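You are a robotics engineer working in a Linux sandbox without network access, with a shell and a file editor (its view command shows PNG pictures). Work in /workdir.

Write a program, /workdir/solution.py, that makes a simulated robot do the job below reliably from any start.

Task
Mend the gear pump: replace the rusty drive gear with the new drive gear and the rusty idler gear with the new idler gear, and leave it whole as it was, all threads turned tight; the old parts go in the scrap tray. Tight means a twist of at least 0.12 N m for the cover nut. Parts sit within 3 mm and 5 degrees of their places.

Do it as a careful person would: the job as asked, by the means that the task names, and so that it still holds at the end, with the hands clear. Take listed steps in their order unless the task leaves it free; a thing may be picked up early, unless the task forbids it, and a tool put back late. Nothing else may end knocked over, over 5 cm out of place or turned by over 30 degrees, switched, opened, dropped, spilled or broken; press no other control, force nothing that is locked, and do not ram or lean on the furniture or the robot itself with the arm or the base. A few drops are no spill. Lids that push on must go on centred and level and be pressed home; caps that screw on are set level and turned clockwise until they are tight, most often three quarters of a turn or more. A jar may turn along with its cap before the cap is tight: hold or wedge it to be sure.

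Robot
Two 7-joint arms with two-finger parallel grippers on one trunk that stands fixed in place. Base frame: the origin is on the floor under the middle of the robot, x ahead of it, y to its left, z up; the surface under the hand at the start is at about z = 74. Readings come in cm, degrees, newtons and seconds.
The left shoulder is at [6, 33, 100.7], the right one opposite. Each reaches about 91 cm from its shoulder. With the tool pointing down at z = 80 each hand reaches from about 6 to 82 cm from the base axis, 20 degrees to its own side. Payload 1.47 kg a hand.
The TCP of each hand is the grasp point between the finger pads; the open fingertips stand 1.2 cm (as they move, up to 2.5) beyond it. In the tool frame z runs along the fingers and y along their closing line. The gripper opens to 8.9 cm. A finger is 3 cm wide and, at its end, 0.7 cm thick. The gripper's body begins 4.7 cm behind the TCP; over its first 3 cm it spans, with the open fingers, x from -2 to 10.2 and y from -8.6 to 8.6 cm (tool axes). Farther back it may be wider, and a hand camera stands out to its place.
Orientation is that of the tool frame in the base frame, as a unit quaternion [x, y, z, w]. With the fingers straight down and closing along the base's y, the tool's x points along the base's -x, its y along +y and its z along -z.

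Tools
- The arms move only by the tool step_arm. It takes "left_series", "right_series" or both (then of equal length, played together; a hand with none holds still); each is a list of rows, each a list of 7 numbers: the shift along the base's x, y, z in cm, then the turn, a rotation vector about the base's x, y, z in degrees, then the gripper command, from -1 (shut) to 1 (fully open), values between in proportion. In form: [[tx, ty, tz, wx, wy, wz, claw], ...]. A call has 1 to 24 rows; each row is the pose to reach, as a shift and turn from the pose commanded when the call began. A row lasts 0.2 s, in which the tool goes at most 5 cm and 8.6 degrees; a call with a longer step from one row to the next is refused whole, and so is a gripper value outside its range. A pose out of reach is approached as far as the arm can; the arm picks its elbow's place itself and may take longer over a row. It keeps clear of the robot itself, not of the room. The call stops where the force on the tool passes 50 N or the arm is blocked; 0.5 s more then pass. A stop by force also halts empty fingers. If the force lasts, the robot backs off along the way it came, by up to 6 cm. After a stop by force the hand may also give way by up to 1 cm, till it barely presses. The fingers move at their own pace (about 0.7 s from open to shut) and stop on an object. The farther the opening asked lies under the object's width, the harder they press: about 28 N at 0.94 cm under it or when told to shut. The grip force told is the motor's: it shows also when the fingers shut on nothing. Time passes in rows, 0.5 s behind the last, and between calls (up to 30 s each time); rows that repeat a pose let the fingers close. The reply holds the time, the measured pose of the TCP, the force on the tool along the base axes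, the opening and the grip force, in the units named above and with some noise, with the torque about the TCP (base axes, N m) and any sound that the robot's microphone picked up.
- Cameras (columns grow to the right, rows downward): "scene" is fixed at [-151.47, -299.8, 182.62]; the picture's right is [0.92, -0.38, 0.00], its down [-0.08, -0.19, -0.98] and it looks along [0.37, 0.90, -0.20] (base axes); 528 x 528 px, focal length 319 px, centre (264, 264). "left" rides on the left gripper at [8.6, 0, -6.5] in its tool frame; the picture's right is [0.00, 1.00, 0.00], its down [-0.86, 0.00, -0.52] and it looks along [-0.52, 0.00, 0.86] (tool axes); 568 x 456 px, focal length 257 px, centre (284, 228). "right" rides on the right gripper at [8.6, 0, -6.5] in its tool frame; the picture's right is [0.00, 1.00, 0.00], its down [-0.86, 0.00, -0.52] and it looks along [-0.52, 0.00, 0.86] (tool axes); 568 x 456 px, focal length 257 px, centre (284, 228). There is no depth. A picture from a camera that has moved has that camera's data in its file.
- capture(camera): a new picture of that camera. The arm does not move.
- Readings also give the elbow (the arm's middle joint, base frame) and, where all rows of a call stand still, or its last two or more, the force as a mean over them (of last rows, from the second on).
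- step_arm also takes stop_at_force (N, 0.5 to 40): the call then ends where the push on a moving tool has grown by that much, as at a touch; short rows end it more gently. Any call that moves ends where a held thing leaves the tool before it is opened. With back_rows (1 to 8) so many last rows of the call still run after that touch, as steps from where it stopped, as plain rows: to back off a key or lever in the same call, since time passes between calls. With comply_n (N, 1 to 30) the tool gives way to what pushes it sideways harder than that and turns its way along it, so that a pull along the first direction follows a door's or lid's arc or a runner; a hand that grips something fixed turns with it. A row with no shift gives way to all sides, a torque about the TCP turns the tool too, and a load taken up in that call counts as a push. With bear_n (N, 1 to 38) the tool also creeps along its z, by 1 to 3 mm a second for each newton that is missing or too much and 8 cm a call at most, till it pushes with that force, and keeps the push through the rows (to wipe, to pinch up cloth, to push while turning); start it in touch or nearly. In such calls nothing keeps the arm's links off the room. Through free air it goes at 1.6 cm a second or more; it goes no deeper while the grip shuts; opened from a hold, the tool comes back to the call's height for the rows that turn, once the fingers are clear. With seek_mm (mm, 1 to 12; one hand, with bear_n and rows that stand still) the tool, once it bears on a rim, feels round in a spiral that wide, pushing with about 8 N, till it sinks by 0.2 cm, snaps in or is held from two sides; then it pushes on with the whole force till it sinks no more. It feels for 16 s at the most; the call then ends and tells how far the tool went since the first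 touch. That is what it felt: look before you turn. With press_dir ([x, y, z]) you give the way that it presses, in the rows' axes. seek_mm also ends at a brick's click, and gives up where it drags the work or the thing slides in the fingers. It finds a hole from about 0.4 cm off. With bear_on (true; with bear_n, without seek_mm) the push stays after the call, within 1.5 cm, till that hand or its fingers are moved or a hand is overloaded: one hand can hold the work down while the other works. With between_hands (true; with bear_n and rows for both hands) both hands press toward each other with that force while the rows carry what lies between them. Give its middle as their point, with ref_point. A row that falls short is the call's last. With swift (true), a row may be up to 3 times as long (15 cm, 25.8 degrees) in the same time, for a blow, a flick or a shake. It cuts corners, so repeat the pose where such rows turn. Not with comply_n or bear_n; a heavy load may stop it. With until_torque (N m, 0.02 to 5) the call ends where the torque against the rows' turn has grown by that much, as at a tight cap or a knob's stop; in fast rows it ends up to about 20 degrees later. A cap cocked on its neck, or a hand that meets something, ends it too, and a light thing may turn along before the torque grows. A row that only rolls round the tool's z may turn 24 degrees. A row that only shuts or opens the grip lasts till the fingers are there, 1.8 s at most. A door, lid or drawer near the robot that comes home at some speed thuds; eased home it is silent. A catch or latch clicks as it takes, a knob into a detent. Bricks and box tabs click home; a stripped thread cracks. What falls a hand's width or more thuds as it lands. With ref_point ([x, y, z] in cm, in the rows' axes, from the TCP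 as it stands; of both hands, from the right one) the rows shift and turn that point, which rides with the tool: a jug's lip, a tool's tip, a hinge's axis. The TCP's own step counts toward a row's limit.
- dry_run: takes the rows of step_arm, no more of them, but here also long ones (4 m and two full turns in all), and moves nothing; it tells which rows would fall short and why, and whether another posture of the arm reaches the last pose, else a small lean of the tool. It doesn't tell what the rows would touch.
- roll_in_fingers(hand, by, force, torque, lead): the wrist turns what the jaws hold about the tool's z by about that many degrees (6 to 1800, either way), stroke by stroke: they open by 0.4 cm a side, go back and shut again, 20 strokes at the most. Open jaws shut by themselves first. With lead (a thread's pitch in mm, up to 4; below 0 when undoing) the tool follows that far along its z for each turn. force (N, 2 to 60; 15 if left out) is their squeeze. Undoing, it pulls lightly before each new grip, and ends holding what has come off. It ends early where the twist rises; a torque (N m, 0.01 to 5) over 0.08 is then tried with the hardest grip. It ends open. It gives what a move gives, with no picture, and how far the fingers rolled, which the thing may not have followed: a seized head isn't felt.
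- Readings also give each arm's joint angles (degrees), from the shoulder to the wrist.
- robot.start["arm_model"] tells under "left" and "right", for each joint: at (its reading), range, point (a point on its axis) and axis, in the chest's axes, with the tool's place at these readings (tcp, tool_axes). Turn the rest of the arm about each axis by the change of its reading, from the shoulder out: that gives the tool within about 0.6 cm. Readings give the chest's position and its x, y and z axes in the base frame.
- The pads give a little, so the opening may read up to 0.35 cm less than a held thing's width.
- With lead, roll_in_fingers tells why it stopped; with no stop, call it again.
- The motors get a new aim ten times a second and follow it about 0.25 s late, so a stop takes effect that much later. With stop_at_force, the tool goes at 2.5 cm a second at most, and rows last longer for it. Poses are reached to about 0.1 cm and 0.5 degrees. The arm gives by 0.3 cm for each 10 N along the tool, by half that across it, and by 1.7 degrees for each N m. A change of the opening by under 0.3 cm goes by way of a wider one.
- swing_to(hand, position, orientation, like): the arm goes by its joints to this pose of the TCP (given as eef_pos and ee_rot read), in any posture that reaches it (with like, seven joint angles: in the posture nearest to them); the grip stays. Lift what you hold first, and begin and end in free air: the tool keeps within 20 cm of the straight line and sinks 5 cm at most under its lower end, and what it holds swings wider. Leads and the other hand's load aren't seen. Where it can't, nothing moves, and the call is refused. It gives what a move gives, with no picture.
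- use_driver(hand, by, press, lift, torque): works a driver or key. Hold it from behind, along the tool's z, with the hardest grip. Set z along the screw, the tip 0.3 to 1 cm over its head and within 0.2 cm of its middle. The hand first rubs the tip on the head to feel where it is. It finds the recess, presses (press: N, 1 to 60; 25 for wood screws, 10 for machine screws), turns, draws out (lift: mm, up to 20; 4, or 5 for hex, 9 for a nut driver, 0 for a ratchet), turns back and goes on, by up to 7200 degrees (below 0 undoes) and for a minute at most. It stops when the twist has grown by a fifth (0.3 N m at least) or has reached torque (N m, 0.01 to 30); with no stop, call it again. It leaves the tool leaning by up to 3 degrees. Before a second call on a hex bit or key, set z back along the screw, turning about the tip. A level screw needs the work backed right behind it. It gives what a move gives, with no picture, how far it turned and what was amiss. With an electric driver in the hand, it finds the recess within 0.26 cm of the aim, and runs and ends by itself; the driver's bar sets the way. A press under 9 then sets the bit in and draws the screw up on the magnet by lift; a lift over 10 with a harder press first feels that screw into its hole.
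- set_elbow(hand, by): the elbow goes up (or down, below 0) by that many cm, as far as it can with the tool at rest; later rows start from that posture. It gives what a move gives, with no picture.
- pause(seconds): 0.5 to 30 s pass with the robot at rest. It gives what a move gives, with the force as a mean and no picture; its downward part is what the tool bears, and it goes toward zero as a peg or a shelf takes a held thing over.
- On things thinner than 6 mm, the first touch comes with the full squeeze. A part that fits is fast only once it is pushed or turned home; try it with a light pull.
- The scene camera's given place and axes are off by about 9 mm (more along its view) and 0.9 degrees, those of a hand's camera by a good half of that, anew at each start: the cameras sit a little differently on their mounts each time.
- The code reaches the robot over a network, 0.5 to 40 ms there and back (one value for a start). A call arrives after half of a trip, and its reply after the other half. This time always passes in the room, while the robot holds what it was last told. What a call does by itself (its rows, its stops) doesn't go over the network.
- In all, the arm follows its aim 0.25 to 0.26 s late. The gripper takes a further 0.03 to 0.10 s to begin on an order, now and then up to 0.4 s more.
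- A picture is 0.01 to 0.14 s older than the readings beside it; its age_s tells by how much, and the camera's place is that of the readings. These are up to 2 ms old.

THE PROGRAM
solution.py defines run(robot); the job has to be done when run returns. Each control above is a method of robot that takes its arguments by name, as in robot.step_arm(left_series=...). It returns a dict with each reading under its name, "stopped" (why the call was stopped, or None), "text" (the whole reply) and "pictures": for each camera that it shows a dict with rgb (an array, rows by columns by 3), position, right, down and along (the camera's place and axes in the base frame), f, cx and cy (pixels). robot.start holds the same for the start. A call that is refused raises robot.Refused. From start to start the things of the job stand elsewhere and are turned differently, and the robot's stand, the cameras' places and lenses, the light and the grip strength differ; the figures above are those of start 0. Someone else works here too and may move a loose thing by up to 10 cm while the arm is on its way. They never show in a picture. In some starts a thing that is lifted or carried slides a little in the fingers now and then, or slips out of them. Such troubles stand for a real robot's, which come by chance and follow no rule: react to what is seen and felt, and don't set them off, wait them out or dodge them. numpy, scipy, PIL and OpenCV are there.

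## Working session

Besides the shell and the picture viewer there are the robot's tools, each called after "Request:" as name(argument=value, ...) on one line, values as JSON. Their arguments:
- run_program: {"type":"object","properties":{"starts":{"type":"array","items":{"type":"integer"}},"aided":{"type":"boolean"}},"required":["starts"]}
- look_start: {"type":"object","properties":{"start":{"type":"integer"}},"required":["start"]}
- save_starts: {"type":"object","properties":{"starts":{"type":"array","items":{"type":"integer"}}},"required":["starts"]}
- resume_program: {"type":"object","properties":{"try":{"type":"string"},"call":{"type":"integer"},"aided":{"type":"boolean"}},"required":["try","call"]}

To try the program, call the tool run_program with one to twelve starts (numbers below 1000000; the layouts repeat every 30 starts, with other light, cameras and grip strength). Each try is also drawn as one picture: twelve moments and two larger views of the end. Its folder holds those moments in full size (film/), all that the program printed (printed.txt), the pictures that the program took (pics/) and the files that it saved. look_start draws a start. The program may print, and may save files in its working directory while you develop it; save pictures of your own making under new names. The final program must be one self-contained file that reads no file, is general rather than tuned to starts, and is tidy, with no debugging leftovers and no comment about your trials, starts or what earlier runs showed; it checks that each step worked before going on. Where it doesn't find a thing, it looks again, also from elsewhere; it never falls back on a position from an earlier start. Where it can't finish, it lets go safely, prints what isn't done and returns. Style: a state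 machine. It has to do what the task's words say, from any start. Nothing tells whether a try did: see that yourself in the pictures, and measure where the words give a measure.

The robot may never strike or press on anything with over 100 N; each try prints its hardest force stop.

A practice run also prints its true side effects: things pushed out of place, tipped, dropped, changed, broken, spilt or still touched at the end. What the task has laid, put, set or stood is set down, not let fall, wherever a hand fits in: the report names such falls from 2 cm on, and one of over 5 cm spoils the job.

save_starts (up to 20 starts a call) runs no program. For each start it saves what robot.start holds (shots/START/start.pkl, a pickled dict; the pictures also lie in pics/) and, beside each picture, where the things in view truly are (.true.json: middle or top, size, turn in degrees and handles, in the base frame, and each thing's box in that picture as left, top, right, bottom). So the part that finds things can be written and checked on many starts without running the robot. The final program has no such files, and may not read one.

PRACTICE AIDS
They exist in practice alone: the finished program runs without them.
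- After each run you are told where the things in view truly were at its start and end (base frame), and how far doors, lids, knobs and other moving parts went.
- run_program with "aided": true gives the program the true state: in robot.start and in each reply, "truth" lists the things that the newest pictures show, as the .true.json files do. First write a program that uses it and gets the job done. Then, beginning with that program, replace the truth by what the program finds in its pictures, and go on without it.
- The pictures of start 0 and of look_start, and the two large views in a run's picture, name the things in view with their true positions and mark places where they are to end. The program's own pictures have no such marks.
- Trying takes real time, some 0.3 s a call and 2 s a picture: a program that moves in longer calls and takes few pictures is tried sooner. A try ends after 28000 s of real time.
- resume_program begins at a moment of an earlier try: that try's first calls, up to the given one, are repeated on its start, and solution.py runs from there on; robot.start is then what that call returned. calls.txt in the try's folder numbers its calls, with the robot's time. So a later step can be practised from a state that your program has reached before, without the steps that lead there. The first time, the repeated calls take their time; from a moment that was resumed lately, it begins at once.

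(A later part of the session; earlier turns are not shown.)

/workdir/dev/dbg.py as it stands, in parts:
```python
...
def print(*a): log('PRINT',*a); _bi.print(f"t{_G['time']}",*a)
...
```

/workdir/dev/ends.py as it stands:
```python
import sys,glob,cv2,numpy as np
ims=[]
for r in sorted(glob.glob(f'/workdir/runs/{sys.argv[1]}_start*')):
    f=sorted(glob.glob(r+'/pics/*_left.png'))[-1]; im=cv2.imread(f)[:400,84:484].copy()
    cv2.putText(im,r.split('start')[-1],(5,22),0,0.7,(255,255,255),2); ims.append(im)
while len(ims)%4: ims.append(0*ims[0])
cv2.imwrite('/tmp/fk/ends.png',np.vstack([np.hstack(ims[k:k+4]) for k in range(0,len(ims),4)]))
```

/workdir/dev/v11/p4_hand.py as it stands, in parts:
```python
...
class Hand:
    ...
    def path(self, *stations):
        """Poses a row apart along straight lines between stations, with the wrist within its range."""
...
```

```bash
cd /workdir; ls runs/047_start213/pics/*.png | xargs -n1 basename | tr '\n' ' '; sed -n 215,282p runs/047_start213/calls.txt | tr '\n' ';'; python3 - <<'E'
from PIL import Image, ImageDraw
import glob,os
fs=sorted(glob.glob('/workdir/runs/047_start213/pics/*_left.png'))
fs=[f for f in fs if 235<=int(os.path.basename(f)[:3])<=362]
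print(len(fs))
W,H=378,304
im=Image.new('RGB',(W*5,H*((len(fs)+4)//5)))
for i,f in enumerate(fs):
    t=Image.open(f).convert('RGB').resize((W,H))
    ImageDraw.Draw(t).text((4,4),os.path.basename(f),fill=(255,255,0))
    im.paste(t,(W*(i%5),H*(i//5)))
im.save('/tmp/fk/m213.png')
E
```

```text
000_left.png 000_right.png 000_scene.png 011_right.png 015_right.png 020_right.png 024_right.png 029_right.png 036_left.png 041_left.png 045_left.png 050_left.png 055_left.png 060_left.png 065_left.png 069_left.png 074_left.png 078_left.png 083_left.png 089_left.png 124_left.png 128_left.png 140_left.png 170_left.png 178_left.png 182_left.png 187_left.png 198_left.png 213_left.png 228_left.png 235_left.png 246_left.png 252_left.png 257_left.png 266_left.png 274_left.png 278_left.png 286_left.png 293_left.png 297_left.png 310_left.png 314_left.png 319_left.png 323_left.png 331_left.png 339_left.png 344_left.png 348_left.png 352_left.png 357_left.png 362_left.png 367_left.png 371_left.png 379_left.png 387_left.png 391_left.png 400_left.png 406_left.png 410_left.png 418_left.png 428_left.png 454_left.png 458_left.png 466_left.png 475_left.png 502_left.png 215 388.2 s capture;216 388.9 s dry_run;217 391.8 s step_arm;218 393.1 s set_elbow;219 394.1 s pause;220 394.1 s capture;221 395.1 s step_arm;222 397.6 s step_arm;223 398.8 s step_arm;224 399.9 s step_arm;225 399.9 s dry_run;226 401.6 s step_arm;227 402.6 s pause;228 402.7 s capture;229 406.9 s step_arm;230 408.7 s step_arm;231 417.0 s step_arm;232 418.1 s step_arm;233 419.0 s step_arm;234 420.0 s pause;235 420.1 s capture;236 421.1 s dry_run;237 422.4 s step_arm;238 423.4 s pause;239 423.4 s capture;240 425.0 s step_arm;241 427.6 s step_arm;242 428.7 s step_arm;243 429.6 s step_arm;244 429.6 s dry_run;245 431.9 s step_arm;246 432.9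 s pause;247 432.9 s capture;248 437.2 s step_arm;249 440.5 s step_arm;250 441.6 s step_arm;251 442.6 s step_arm;252 443.6 s pause;253 443.6 s capture;254 444.1 s dry_run;255 446.4 s step_arm;256 447.4 s pause;257 447.4 s capture;258 448.3 s step_arm;259 450.8 s step_arm;260 451.9 s step_arm;261 452.8 s step_arm;262 452.9 s dry_run;263 454.1 s step_arm;264 455.1 s pause;265 456.4 s step_arm;266 457.3 s step_arm;267 457.4 s dry_run;268 458.8 s step_arm;269 459.8 s pause;270 459.9 s capture;271 459.9 s dry_run;272 461.8 s step_arm;273 462.9 s pause;274 462.9 s capture;275 462.9 s dry_run;276 465.6 s step_arm;277 466.7 s pause;278 466.7 s capture;279 468.4 s dry_run;280 470.1 s step_arm;281 471.1 s pause;282 471.2 s capture;21
```

View /tmp/fk/m213.png

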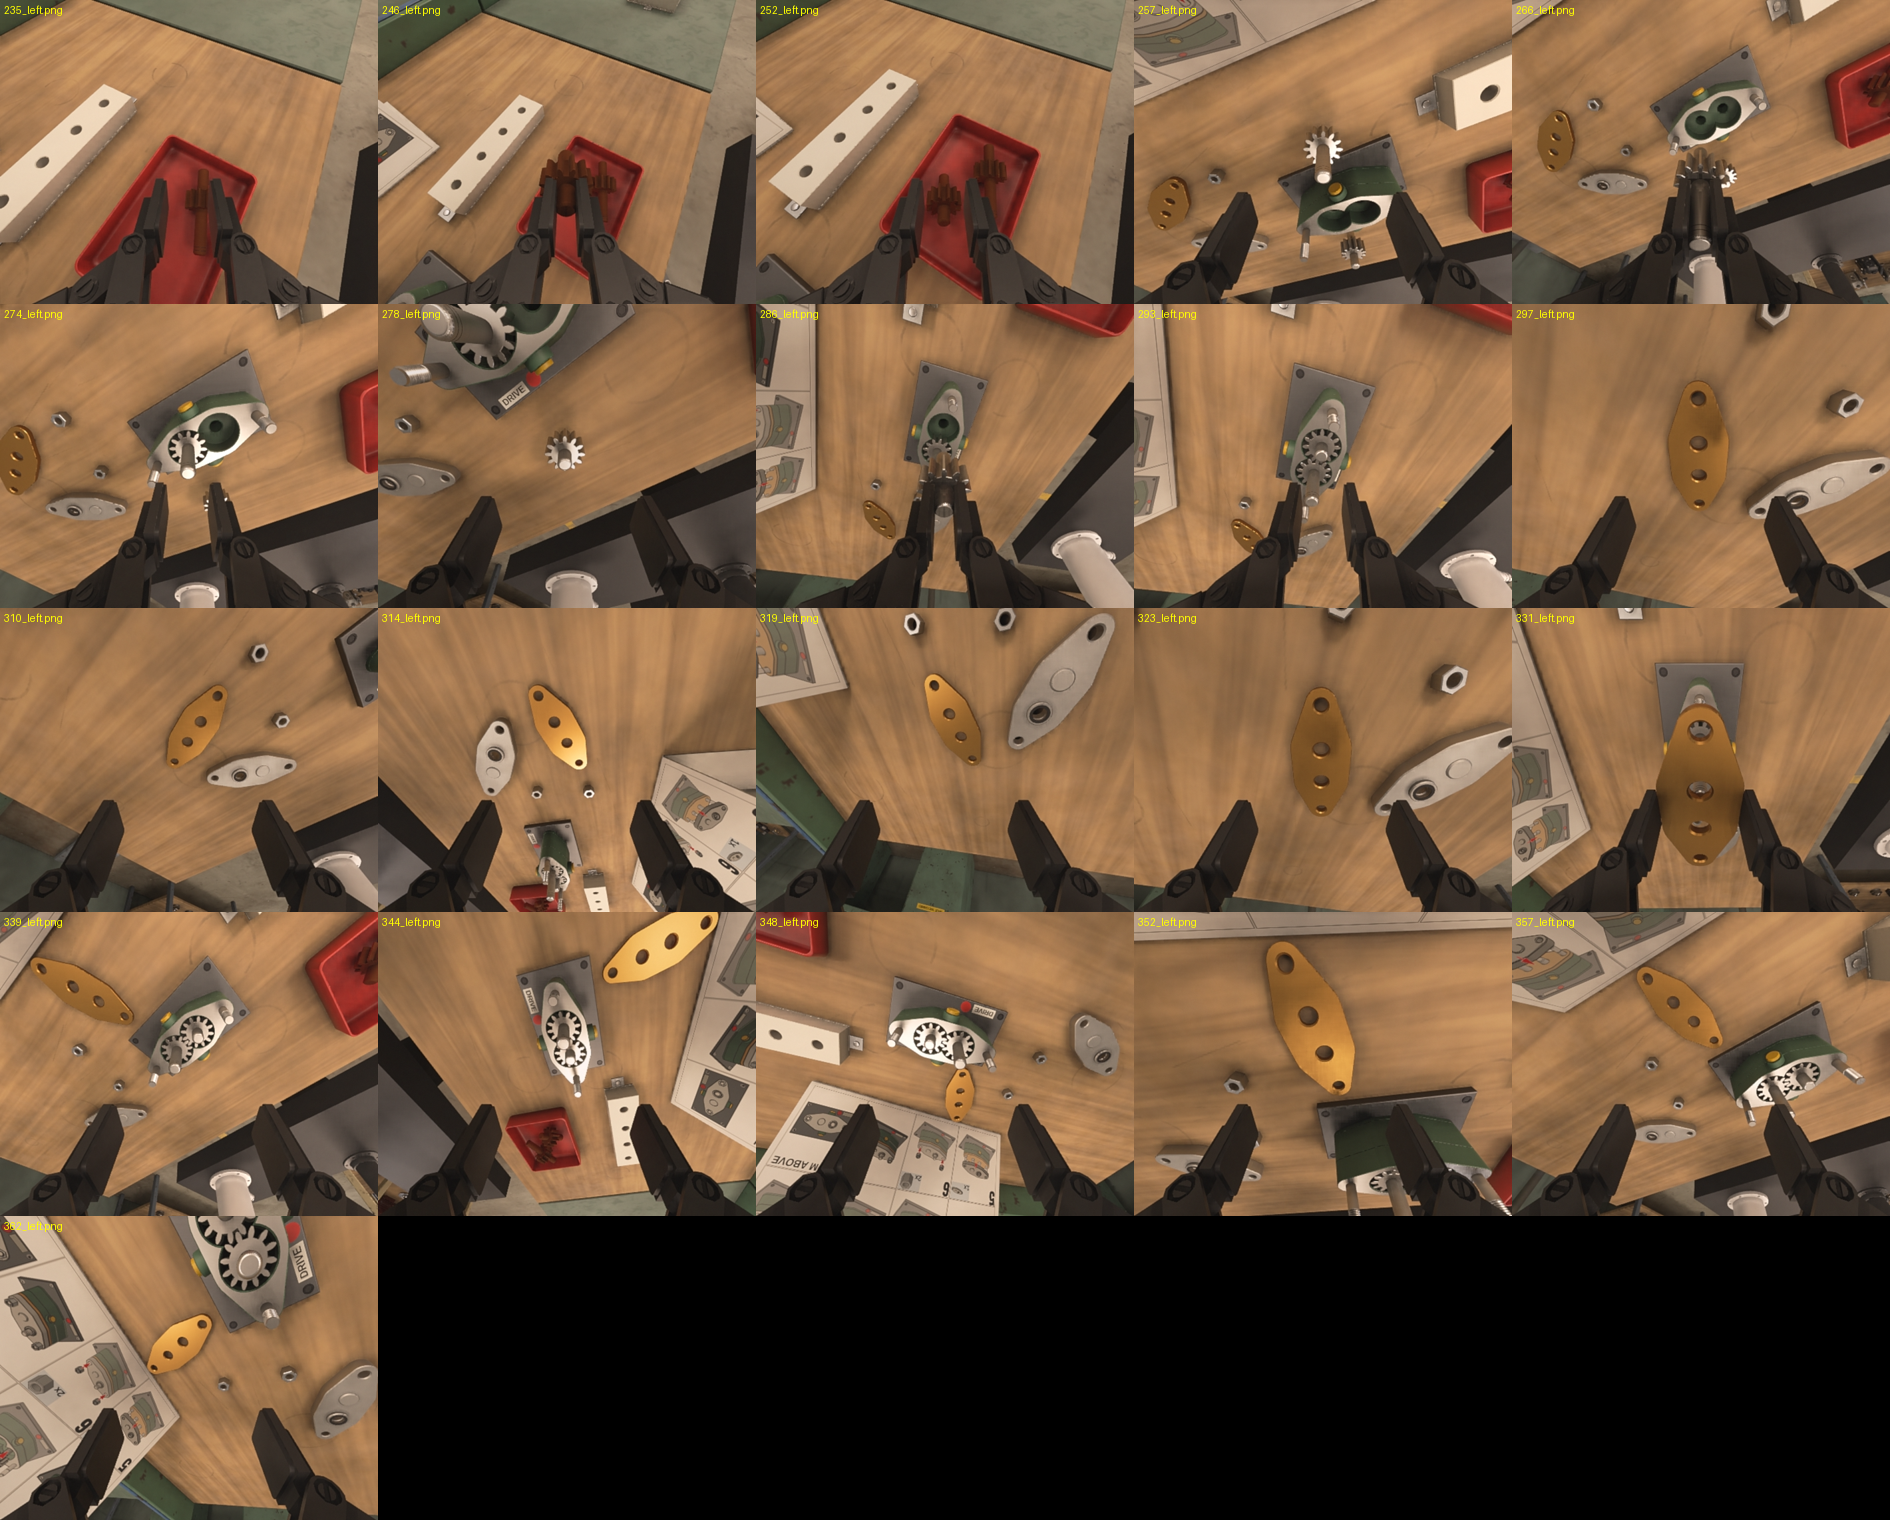

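Request:
run_program(starts=[216,217,218,219,220,221,222,223])

```text
start 216: the program ran to its end; ended at 748 s after 439 calls; force stops 0; side effects: none; picture: runs/048_start216/film.png
truly, at the start (base frame, cm): new drive gear middle [45.6, 28.6, 78.7], turned -170.0 degrees; new idler gear middle [57.1, 4.9, 77.4], turned -174.0 degrees; wear plate middle [46.0, 13.5, 80.9], turned -90.0 degrees; pump cover middle [46.0, 13.5, 82.4], turned -90.0 degrees; cover nut middle [46.0, 19.3, 83.7], turned -90.0 degrees; cover nut middle [46.0, 7.7, 83.7], turned -90.0 degrees; rusty drive gear middle [46.0, 15.3, 80.3], turned -90.0 degrees; scrap top [35.0, -12.5, 74.4], turned -90.0 degrees; scrap tray middle [35.0, -12.5, 75.7], turned -90.0 degrees
truly, at the end (base frame, cm): new drive gear middle [46.0, 15.3, 80.3], turned 179.0 degrees; wear plate middle [46.0, 13.5, 80.9], turned -91.0 degrees; pump cover middle [46.0, 13.6, 82.4], turned -90.0 degrees; cover nut middle [46.0, 19.3, 83.7], turned 135.0 degrees; cover nut middle [46.0, 7.7, 83.7], turned 76.0 degrees; rusty drive gear middle [33.7, -9.2, 76.5], turned 146.0 degrees; rusty idler gear middle [36.1, -16.9, 76.4], turned -117.0 degrees; scrap top [35.0, -12.5, 74.4], turned -90.0 degrees
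In set_aside: the cover nut slipped out of the fingers
In mount: the cover nut slipped out of the fingers
The pump is mended.

start 217: the program ran to its end; ended at 755 s after 439 calls; force stops 0; side effects: none; picture: runs/048_start217/film.png
truly, at the start (base frame, cm): new drive gear middle [61.2, 13.1, 78.7], turned 68.0 degrees; new idler gear middle [54.6, -24.4, 76.1], turned 96.0 degrees; wear plate middle [56.0, -1.5, 80.9], turned -90.0 degrees; pump cover middle [56.0, -1.5, 82.4], turned -90.0 degrees; cover nut middle [56.0, 4.3, 83.7], turned -90.0 degrees; cover nut middle [56.0, -7.3, 83.7], turned -90.0 degrees; rusty drive gear middle [56.0, 0.3, 80.3], turned -90.0 degrees; scrap top [43.7, -27.5, 74.4], turned -93.0 degrees; scrap tray middle [43.7, -27.5, 75.7], turned -93.0 degrees
truly, at the end (base frame, cm): new drive gear middle [56.0, 0.3, 80.3], turned 62.0 degrees; wear plate middle [56.0, -1.5, 80.9], turned -90.0 degrees; pump cover middle [56.0, -1.5, 82.4], turned -90.0 degrees; cover nut middle [56.0, 4.3, 83.7], turned -18.0 degrees; cover nut middle [56.0, -7.3, 83.7], turned 61.0 degrees; rusty drive gear middle [43.4, -29.3, 76.5], turned 39.0 degrees; rusty idler gear middle [43.6, -22.9, 76.5], turned -120.0 degrees; scrap top [43.7, -27.5, 74.4], turned -93.0 degrees; scrap tray middle [43.7, -27.5, 75.7], turned -93.0 degrees
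In mount: the wear plate slipped out of the fingers
In pick_up: the cover nut is not where it was
The pump is mended.

start 218: the program ran to its end; ended at 691 s after 392 calls; force stops 0; side effects: none; picture: runs/048_start218/film.png
truly, at the start (base frame, cm): new drive gear middle [69.5, 11.9, 78.7], turned -150.0 degrees; new idler gear middle [70.4, 5.4, 77.4], turned -178.0 degrees; wear plate middle [61.0, 8.5, 80.9], turned -90.0 degrees; pump cover middle [61.0, 8.5, 82.4], turned -90.0 degrees; cover nut middle [61.0, 14.3, 83.7], turned -90.0 degrees; cover nut middle [61.0, 2.7, 83.7], turned -90.0 degrees; rusty drive gear middle [61.0, 10.3, 80.3], turned -90.0 degrees; scrap top [50.0, -17.5, 74.4], turned -90.0 degrees; scrap tray middle [50.0, -17.5, 75.7], turned -90.0 degrees
truly, at the end (base frame, cm): new drive gear middle [61.0, 10.3, 80.3], turned -180.0 degrees; wear plate middle [61.0, 8.5, 80.9], turned -90.0 degrees; pump cover middle [60.9, 8.6, 82.4], turned -90.0 degrees; cover nut middle [61.0, 14.3, 83.7], turned -13.0 degrees; cover nut middle [61.0, 2.7, 83.7], turned -30.0 degrees; rusty drive gear middle [50.3, -19.3, 76.5], turned -28.0 degrees; rusty idler gear middle [50.5, -13.5, 76.4], turned 5.0 degrees; scrap top [50.0, -17.5, 74.4], turned -90.0 degrees; scrap tray middle [50.0, -17.5, 75.7], turned -90.0 degrees
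In pick_up: the fingers shut to 0.0 cm on the cover nut, not to 1.7
The pump is mended.

start 219: the program ran to its end; ended at 676 s after 368 calls; force stops 0; side effects: none; picture: runs/048_start219/film.png
truly, at the start (base frame, cm): new drive gear middle [62.7, -17.8, 78.7], turned -130.0 degrees; new idler gear middle [53.8, 1.3, 77.4], turned -179.0 degrees; wear plate middle [61.0, 8.5, 80.9], turned -90.0 degrees; pump cover middle [61.0, 8.5, 82.4], turned -90.0 degrees; cover nut middle [61.0, 14.3, 83.7], turned -90.0 degrees; cover nut middle [61.0, 2.7, 83.7], turned -90.0 degrees; rusty drive gear middle [61.0, 10.3, 80.3], turned -90.0 degrees; scrap top [50.0, -17.5, 74.4], turned -90.0 degrees; scrap tray middle [50.0, -17.5, 75.7], turned -90.0 degrees
truly, at the end (base frame, cm): new drive gear middle [61.0, 10.3, 80.3], turned -90.0 degrees; wear plate middle [61.0, 8.5, 80.9], turned -90.0 degrees; pump cover middle [61.0, 8.5, 82.4], turned -90.0 degrees; cover nut middle [61.0, 14.3, 83.7], turned 15.0 degrees; cover nut middle [61.0, 2.7, 83.7], turned -14.0 degrees; rusty drive gear middle [52.7, -20.8, 76.5], turned -25.0 degrees; rusty idler gear middle [50.5, -13.2, 76.4], turned 31.0 degrees; scrap top [50.0, -17.5, 74.4], turned -90.0 degrees; scrap tray middle [50.0, -17.5, 75.7], turned -90.0 degrees
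The pump is mended.

start 220: the program ran to its end; ended at 745 s after 421 calls; force stops 0; side effects: none; picture: runs/048_start220/film.png
truly, at the start (base frame, cm): new drive gear middle [49.2, -22.0, 76.7], turned -97.0 degrees; new idler gear middle [43.2, 20.5, 77.4], turned -162.0 degrees; wear plate middle [51.0, 8.5, 80.9], turned -90.0 degrees; pump cover middle [51.0, 8.5, 82.4], turned -90.0 degrees; cover nut middle [51.0, 14.3, 83.7], turned -90.0 degrees; cover nut middle [51.0, 2.7, 83.7], turned -90.0 degrees; rusty drive gear middle [51.0, 10.3, 80.3], turned -90.0 degrees; scrap top [39.5, -17.4, 74.4], turned -91.0 degrees; scrap tray middle [39.6, -17.4, 75.7], turned -91.0 degrees
truly, at the end (base frame, cm): new drive gear middle [51.0, 10.3, 80.3], turned -59.0 degrees; wear plate middle [51.0, 8.6, 80.9], turned -90.0 degrees; pump cover middle [51.0, 8.5, 82.4], turned -90.0 degrees; cover nut middle [51.0, 14.3, 83.7], turned 13.0 degrees; cover nut middle [51.0, 2.7, 83.7], turned 46.0 degrees; rusty drive gear middle [38.5, -18.0, 76.4], turned -150.0 degrees; rusty idler gear middle [41.1, -12.8, 76.4], turned -157.0 degrees; scrap top [39.5, -17.4, 74.4], turned -91.0 degrees; scrap tray middle [39.5, -17.4, 75.7], turned -91.0 degrees
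In mount: the wear plate slipped out of the fingers
The pump is mended.

start 221: the program ran to its end; ended at 721 s after 386 calls; force stops 0; side effects: none; picture: runs/048_start221/film.png
truly, at the start (base frame, cm): new drive gear middle [57.7, 15.8, 78.7], turned 92.0 degrees; new idler gear middle [68.0, -21.3, 77.4], turned 141.0 degrees; wear plate middle [56.0, 3.5, 80.9], turned -90.0 degrees; pump cover middle [56.0, 3.5, 82.4], turned -90.0 degrees; cover nut middle [56.0, 9.3, 83.7], turned -90.0 degrees; cover nut middle [56.0, -2.3, 83.7], turned -90.0 degrees; rusty drive gear middle [56.0, 5.3, 80.3], turned -90.0 degrees; scrap top [45.0, -22.5, 74.4], turned -90.0 degrees; scrap tray middle [45.0, -22.5, 75.7], turned -90.0 degrees
truly, at the end (base frame, cm): new drive gear middle [56.0, 5.3, 80.3], turned 58.0 degrees; wear plate middle [56.0, 3.5, 80.9], turned -90.0 degrees; pump cover middle [56.0, 3.5, 82.4], turned -89.0 degrees; cover nut middle [56.0, 9.3, 83.7], turned -21.0 degrees; cover nut middle [56.0, -2.3, 83.7], turned 44.0 degrees; rusty drive gear middle [45.6, -20.2, 76.5], turned -144.0 degrees; rusty idler gear middle [45.5, -27.0, 76.4], turned -64.0 degrees; scrap top [45.0, -22.5, 74.4], turned -90.0 degrees; scrap tray middle [45.0, -22.5, 75.7], turned -90.0 degrees
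The pump is mended.

start 222: the program ran to its end; ended at 717 s after 390 calls; force stops 0; side effects: none; picture: runs/048_start222/film.png
truly, at the start (base frame, cm): new drive gear middle [45.8, 2.7, 78.7], turned 38.0 degrees; new idler gear middle [68.3, -2.8, 77.4], turned -159.0 degrees; wear plate middle [56.0, 3.5, 80.9], turned -90.0 degrees; pump cover middle [56.0, 3.5, 82.4], turned -90.0 degrees; cover nut middle [56.0, 9.3, 83.7], turned -90.0 degrees; cover nut middle [56.0, -2.3, 83.7], turned -90.0 degrees; rusty drive gear middle [56.0, 5.3, 80.3], turned -90.0 degrees; scrap top [45.0, -22.5, 74.4], turned -90.0 degrees; scrap tray middle [45.0, -22.5, 75.7], turned -90.0 degrees
truly, at the end (base frame, cm): new drive gear middle [56.0, 5.3, 80.3], turned 59.0 degrees; wear plate middle [56.0, 3.4, 80.9], turned -90.0 degrees; pump cover middle [56.0, 3.5, 82.4], turned -90.0 degrees; cover nut middle [56.0, 9.3, 83.7], turned 13.0 degrees; cover nut middle [56.0, -2.3, 83.7], turned 46.0 degrees; rusty drive gear middle [44.4, -24.2, 76.5], turned 117.0 degrees; rusty idler gear middle [46.3, -19.4, 76.5], turned -150.0 degrees; scrap top [45.0, -22.5, 74.4], turned -90.0 degrees; scrap tray middle [45.0, -22.5, 75.7], turned -90.0 degrees
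In pick_up: the wear plate slipped out of the fingers
The pump is mended.

start 223: the program ran to its end; ended at 824 s after 465 calls; force stops 0; side effects: none; picture: runs/048_start223/film.png
truly, at the start (base frame, cm): new drive gear middle [52.9, -4.0, 78.7], turned 124.0 degrees; new idler gear middle [36.3, 7.3, 77.4], turned -166.0 degrees; wear plate middle [46.0, 3.5, 80.9], turned -90.0 degrees; pump cover middle [46.0, 3.5, 82.4], turned -90.0 degrees; cover nut middle [46.0, 9.3, 83.7], turned -90.0 degrees; cover nut middle [46.0, -2.3, 83.7], turned -90.0 degrees; rusty drive gear middle [46.0, 5.3, 80.3], turned -90.0 degrees; scrap top [35.0, -22.5, 74.4], turned -90.0 degrees; scrap tray middle [35.0, -22.5, 75.7], turned -90.0 degrees; leaflet middle [71.2, 4.9, 87.3], turned -80.0 degrees
truly, at the end (base frame, cm): new drive gear middle [46.0, 5.3, 80.3], turned 130.0 degrees; wear plate middle [46.0, 3.5, 80.9], turned -90.0 degrees; pump cover middle [46.0, 3.5, 82.4], turned -90.0 degrees; cover nut middle [46.0, 9.3, 83.7], turned 71.0 degrees; cover nut middle [46.0, -2.3, 83.7], turned 43.0 degrees; rusty drive gear middle [32.1, -20.5, 76.3], turned 164.0 degrees; rusty idler gear middle [38.5, -17.0, 76.4], turned 39.0 degrees; scrap top [35.0, -22.5, 74.4], turned -90.0 degrees; scrap tray middle [35.0, -22.5, 75.7], turned -90.0 degrees
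In scrap: the rusty idler gear did not come to rest where it should
In pick_up: the new idler gear is not where it was
The pump is mended.
```

```bash
cd /workdir; python3 dev/ends.py 048; ls runs/048_start223/pics/*.png | xargs -n1 basename | tr '\n' ' '; echo; ls runs/048_start218/pics/*.png | xargs -n1 basename | tr '\n' ' '; sed -n 290,452p dev/p6_job.py
```

```text
000_left.png 000_right.png 000_scene.png 008_right.png 012_right.png 017_right.png 021_right.png 026_right.png 033_left.png 038_left.png 042_left.png 047_left.png 052_left.png 057_left.png 062_left.png 066_left.png 071_left.png 075_left.png 080_left.png 086_left.png 119_left.png 130_left.png 160_left.png 175_left.png 191_left.png 206_left.png 213_left.png 238_left.png 259_left.png 266_left.png 273_right.png 277_right.png 282_right.png 288_left.png 297_left.png 303_left.png 307_left.png 312_left.png 316_left.png 321_left.png 325_left.png 329_left.png 333_left.png 341_right.png 351_right.png 355_right.png 369_right.png 375_left.png 383_left.png 391_left.png 395_left.png 403_left.png 411_left.png 415_left.png 423_left.png 434_left.png 462_left.png 466_left.png 474_left.png 483_left.png 513_left.png 
000_left.png 000_right.png 000_scene.png 008_right.png 012_right.png 017_right.png 021_right.png 026_right.png 033_left.png 038_left.png 042_left.png 047_left.png 051_left.png 056_left.png 062_left.png 066_left.png 071_left.png 076_left.png 080_left.png 086_left.png 119_left.png 129_left.png 159_left.png 175_left.png 190_left.png 206_left.png 212_left.png 223_left.png 230_left.png 234_left.png 242_left.png 249_left.png 253_left.png 261_left.png 268_left.png 272_left.png 280_left.png 287_left.png 291_left.png 299_left.png 306_left.png 310_left.png 319_left.png 323_left.png 328_left.png 332_left.png 336_left.png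 340_left.png 344_left.png 352_left.png 362_left.png 388_left.png 392_left.png 400_left.png 410_left.png 436_left.png     def find_pump(self):
        scene = self.scene
        found = [f for view in self.views for f in find_pump(view, scene.level)]
        for hand in self.hands:
            self.park(hand, afresh=True)
        if max([0] + [score for _, score in found]) < 0.62 or self.setbacks:
            self.views = self.sweep()
            found = [f for view in self.views for f in find_pump(view, scene.level)]
        if not found:
            raise Trouble("the pump is not to be seen")
        scene.set_pump(max(found, key=lambda f: f[1])[0])
        return self.calibrate

    def calibrate(self):
        """Work out how each camera sits, and where exactly the pump stands."""
        scene = self.scene
        for hand in (self.right, self.left):
            x, y, _ = middle = scene.pump[:3, 3]
            wide = self.overview(hand, x - 6, y + 16 * hand.sign)
            views = self.peer(hand, middle + Z * 7, 12, 4) + [wide]
            pump, score = calibrate(views, scene.pump)
            if score < 0.5:
                raise Trouble(f"the {hand.side} camera's pictures don't agree with the pump")
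            hand.mount.known = True
            scene.set_pump(pump)
            self.views = [wide] + self.views + views[:-1]
        return self.survey

    def survey(self):
        """Find the tray, the rack, the leaflet, the free bench and the new gears."""
        scene = self.scene
        if self.setbacks:
            self.views = self.sweep() + self.views[:4]
        scene.fixtures.clear()
        for name, offset in (("leaflet", 22 * X), ("tray", -5 * Y), ("rack", -5 * Y)):
            rest = [view.apart_from(scene.things()) for view in self.views[:6 if self.setbacks else 4]]
            scene.fixtures[name], score = find_fixture(name, rest, scene.pump[:3, 3] + offset, 36)
            if score < 0.4 - 0.03 * min(self.setbacks, 5):
                raise Trouble(f"the {name} is not to be seen")
        scene.bare = bare_bench(self.views, scene.level)
        scene.inland = inland(scene.bare)
        spots = list(filter(self.within_reach, strangers(self.views, scene.things(), scene.level, scene.inland)))[:6]
        for spot in sorted(spots[:2], key=lambda s: self.nearest_hand(s).parked) + spots[2:]:
            wanted = [gear for gear in scene.new if gear.where == "lost"]
            if wanted and all(flat_distance(spot, g.pose[:3, 3]) > 4 for g in scene.new if g not in wanted):
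                self.examine(spot, 2.5, wanted)
        for gear in scene.new:
            gear.missed = min(2, gear.missed + (gear.where == "lost"))
        if any(gear.where == "lost" for gear in scene.new):
            raise Trouble("a new gear is not to be seen")
        for name in ("tray", "rack"):
            scene.fixtures[name], _ = fit(MODELS[name], self.views, scene.fixtures[name], LEVEL, (3, 2, 2))
        self.jobs = ([(part, "bench") for part in (*scene.nuts, scene.cover, scene.plate)]
                     + [(gear, "tray") for gear in scene.rusty]
                     + [(part, "pump") for part in (*scene.new, scene.plate, scene.cover, *scene.nuts)])
        self.setbacks = 0
        return self.choose

    def hunt(self):
        """Find a part that has been moved or dropped: first round its last place, then all over the bench."""
        part, self.views = self.part, []
        if any(self.examine(spot, radius, [part]) for spot, radius in self.clues(part)):
            part.missed = min(part.missed, 2)
            return self.choose
        part.missed += 1
        if self.goal == "tray" and part.missed > 1:
            self.skipped.append(self.jobs.pop(0))
            return self.choose
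        raise Trouble(f"the {part.name} is not to be seen")

    # -- states: the work

    def choose(self):
        """Decide the next step from where the part in question is, and where it has to go."""
        while self.jobs and self.part.where == self.goal:
            self.jobs.pop(0)
            self.setbacks = 0
        if not self.jobs or self.setbacks > self.PATIENCE or self.part.missed > 4:
            return self.finish
        part, hand = self.part, self.holder
        if part.where == "lost":
            return self.hunt
        if part.kind == "nut" and part.where in ("pump", "stud"):
            return self.tighten if self.goal == "pump" else self.unscrew
        if not hand:
            return self.pick_up
        hand.deliveries += 1
        if hand.deliveries > 5:
            return self.let_go
        if part.is_flat and not hand.grip.mounts:
            return self.hand_over
        if self.goal == "tray" and hand.deliveries <= 3:
            return self.scrap
        if self.goal == "pump" and hand.deliveries <= 2 and hand.grip.mounts and hand.serves(part.seat):
            return self.mount
        return self.set_aside

    def grip_cost(self, hand, grip, tool):
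        """How awkward a grip is with the tool at this pose; infinite if it can't be had."""
        tools = [tool, lifted(tool, 2.5), lifted(tool, 5.5)]
        strain = hand.strain(*tools) if tool[2, 2] < -0.4 else np.inf
        return strain + grip.cost + self.scene.crowding(hand_points(grip.clear), tools) if strain < np.inf else strain

    def reach_for(self, part, hands, bias):
        """Bring the best hand over a part; returns the hand and its grip."""
        options = []
        for hand, lying, grip in product(hands, part.guises(part.pose), grips(part.kind)):
            tool = lying @ grip.tool
            cost = self.grip_cost(hand, grip, tool)
            if np.isfinite(cost):
                options.append((cost + bias(hand, grip, tool), hand, lifted(tool, 5.5), tool, (grip, lying)))
        hand, (grip, part.pose) = self.approach(options)
        return hand, grip

    def close_in(self, hand, tool, opening):
        """Go down to a grip from over it, ready to stop at a touch."""
        hand.asked = opening
        hand.move(lifted(tool, 4.5))
        held_up = hand.feel(tool, 6, pace=0.45) and hand.tool[2, 3] > tool[2, 3] + 0.35
        if held_up or self.part.is_flat and hand.force[2] > 2.4:
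            raise Trouble("the fingers met something on their way down")

    def tip_up(self, hand):
        """Raise a lying gear with its foot kept down, so that its weight doesn't turn it in the fingers."""
        gear = hand.part
        lying = hand.aim @ gear.pose
        angle, axis = angle_between(lying[:3, 2], Z) - 25, unit(np.cross(lying[:3, 2], Z))
        spot = np.r_[lying[:2, 3], apply(lying, gear.model.corners)[:, 2].min() + 0.1]
        tools = [resting(gear.model, rot(axis * angle * f) @ lying[:3, :3], spot) @ inv(gear.pose)
                 for f in shares(angle / 5)]
        if angle > 10 and self.scene.gaps(hand_points(hand.grip.width), tools).min() > 0 and hand.can_follow(tools):
            hand.send(tools, stop_at_force=8)

    def pick_up(self):
        scene, part = self.scene, self.part

        def detour(hand, grip, tool):
            regrip = self.goal == "pump" and not (grip.mounts and hand.serves(part.seat))
            return np.inf if part.fumbled(tool) else 7 * regrip + 2.5 * (hand is self.right)

        for _ in range(3):
            try:
                hand, grip = self.reach_for(part, self.hands, detour)
            except NoWay:
                if part.where == "pump":
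                    raise
                return self.drag
            planned = part.pose @ grip.tool
            if part.where != "pump":
                self.sight(hand, part)
            tool = part.pose @ grip.tool
            if np.linalg.norm((tool - planned)[:3, 3]) < 0.5 and angle_between(tool[:3, 2], planned[:3, 2]) < 7:
                break
        lift = 5.0 if scene.over_pump(part.pose[:3, 3]) else 1.0
        try:
            self.close_in(hand, tool, grip.clear)
            hand.take(part, grip, part.pose)
        except Trouble:
            if part.where != "pump":
                part.fumbles.append(tool)
                part.where = "lost"
            raise
        if part.is_gear and grip.mounts:
```

View /tmp/fk/ends.png

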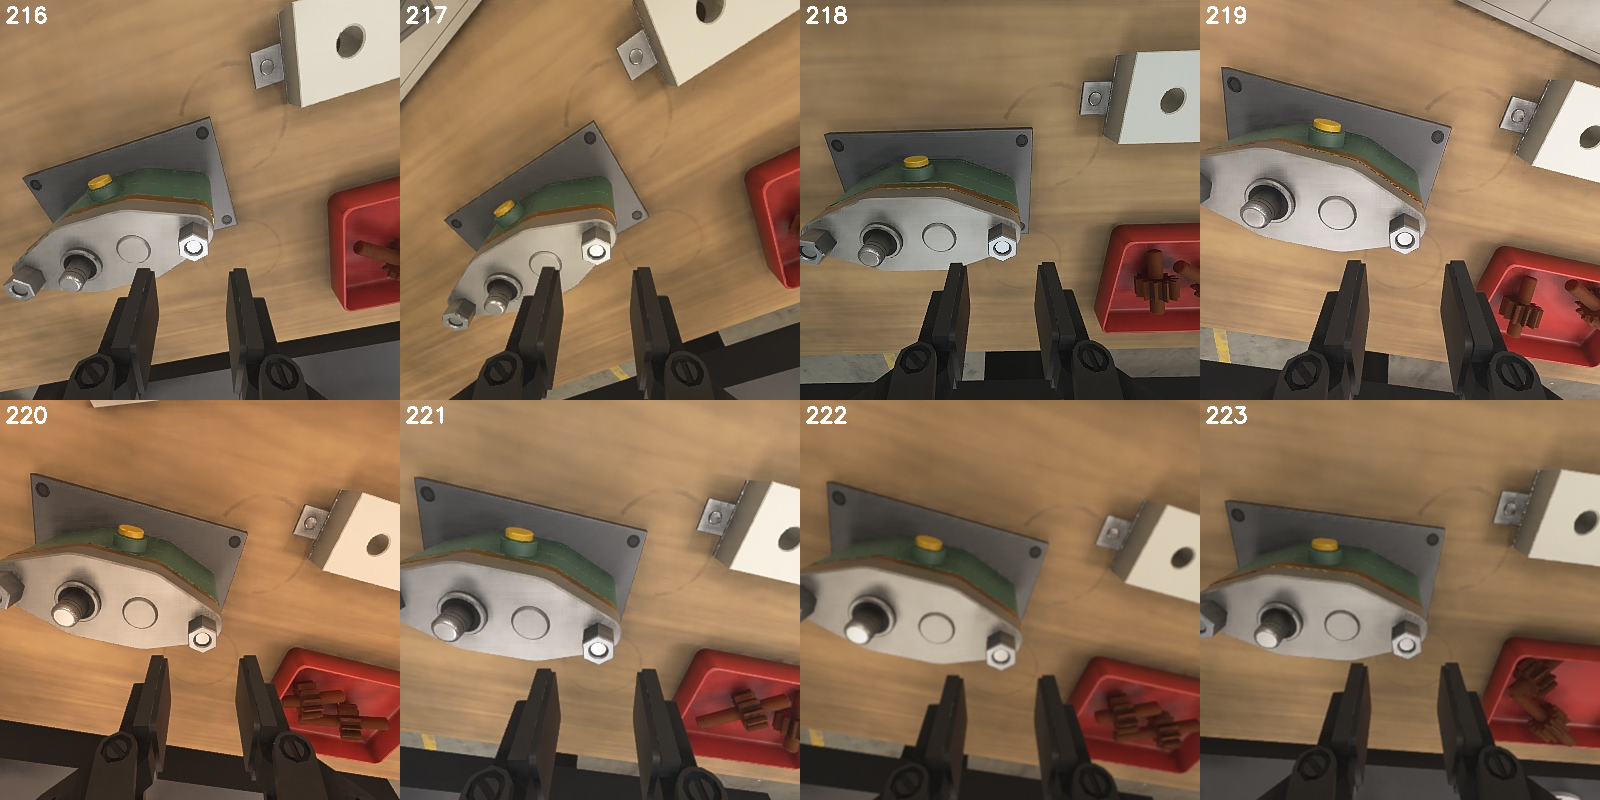

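```bash
cd /workdir; cat > /tmp/fk/mm.py <<'E'
import sys,glob,os
from PIL import Image, ImageDraw
run,a,b,out=sys.argv[1],int(sys.argv[2]),int(sys.argv[3]),sys.argv[4]
fs=sorted(f for f in glob.glob(f'/workdir/runs/{run}/pics/*.png') if a<=int(os.path.basename(f)[:3])<=b and 'scene' not in f)
W,H=426,342
im=Image.new('RGB',(W*4,H*((len(fs)+3)//4)))
for i,f in enumerate(fs):
    t=Image.open(f).convert('RGB').resize((W,H))
    ImageDraw.Draw(t).text((4,4),os.path.basename(f),fill=(255,255,0))
    im.paste(t,(W*(i%4),H*(i//4)))
im.save(out)
E
python3 /tmp/fk/mm.py 048_start223 213 375 /tmp/fk/m223.png; python3 /tmp/fk/mm.py 048_start218 306 352 /tmp/fk/m218.png; sed -n 200,290p runs/048_start223/calls.txt | tr '\n' ';'
```

```text
200 362.2 s step_arm;201 363.2 s pause;202 363.2 s capture;203 368.9 s step_arm;204 370.3 s step_arm;205 373.7 s step_arm;206 374.5 s dry_run;207 374.6 s dry_run;208 374.6 s dry_run;209 374.6 s dry_run;210 374.7 s dry_run;211 374.7 s dry_run;212 374.8 s dry_run;213 374.8 s dry_run;214 374.8 s dry_run;215 374.8 s dry_run;216 374.9 s dry_run;217 374.9 s dry_run;218 374.9 s dry_run;219 375.0 s dry_run;220 375.0 s dry_run;221 375.9 s step_arm;222 377.0 s pause;223 377.0 s capture;224 382.7 s step_arm;225 384.2 s step_arm;226 385.3 s step_arm;227 386.2 s step_arm;228 387.3 s pause;229 387.3 s capture;230 387.5 s dry_run;231 391.4 s step_arm;232 392.9 s set_elbow;233 392.9 s dry_run;234 395.8 s step_arm;235 396.9 s pause;236 396.9 s capture;237 396.9 s dry_run;238 398.9 s step_arm;239 399.9 s pause;240 399.9 s capture;241 400.0 s dry_run;242 403.6 s step_arm;243 404.7 s pause;244 404.7 s capture;245 410.2 s dry_run;246 413.3 s step_arm;247 413.3 s dry_run;248 416.7 s step_arm;249 417.7 s pause;250 417.7 s capture;251 419.1 s step_arm;252 421.6 s step_arm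;253 422.9 s step_arm;254 423.9 s step_arm;255 423.9 s dry_run;256 426.4 s step_arm;257 427.4 s pause;258 427.4 s capture;259 431.6 s step_arm;260 435.2 s step_arm;261 437.1 s step_arm;262 438.2 s step_arm;263 439.2 s pause;264 439.2 s capture;265 440.2 s dry_run;266 441.7 s step_arm;267 442.8 s pause;268 442.8 s capture;269 443.6 s step_arm;270 443.7 s dry_run;271 444.6 s step_arm;272 445.7 s pause;273 445.7 s capture;274 445.8 s dry_run;275 447.7 s step_arm;276 448.7 s pause;277 448.7 s capture;278 448.8 s dry_run;279 451.7 s step_arm;280 452.7 s pause;281 452.8 s capture;282 455.4 s dry_run;283 456.9 s step_arm;284 457.9 s pause;285 458.0 s capture;286 458.0 s dry_run;287 460.0 s step_arm;288 461.0 s pause;289 461.0 s capture;290 461.1 s dry_run;
```

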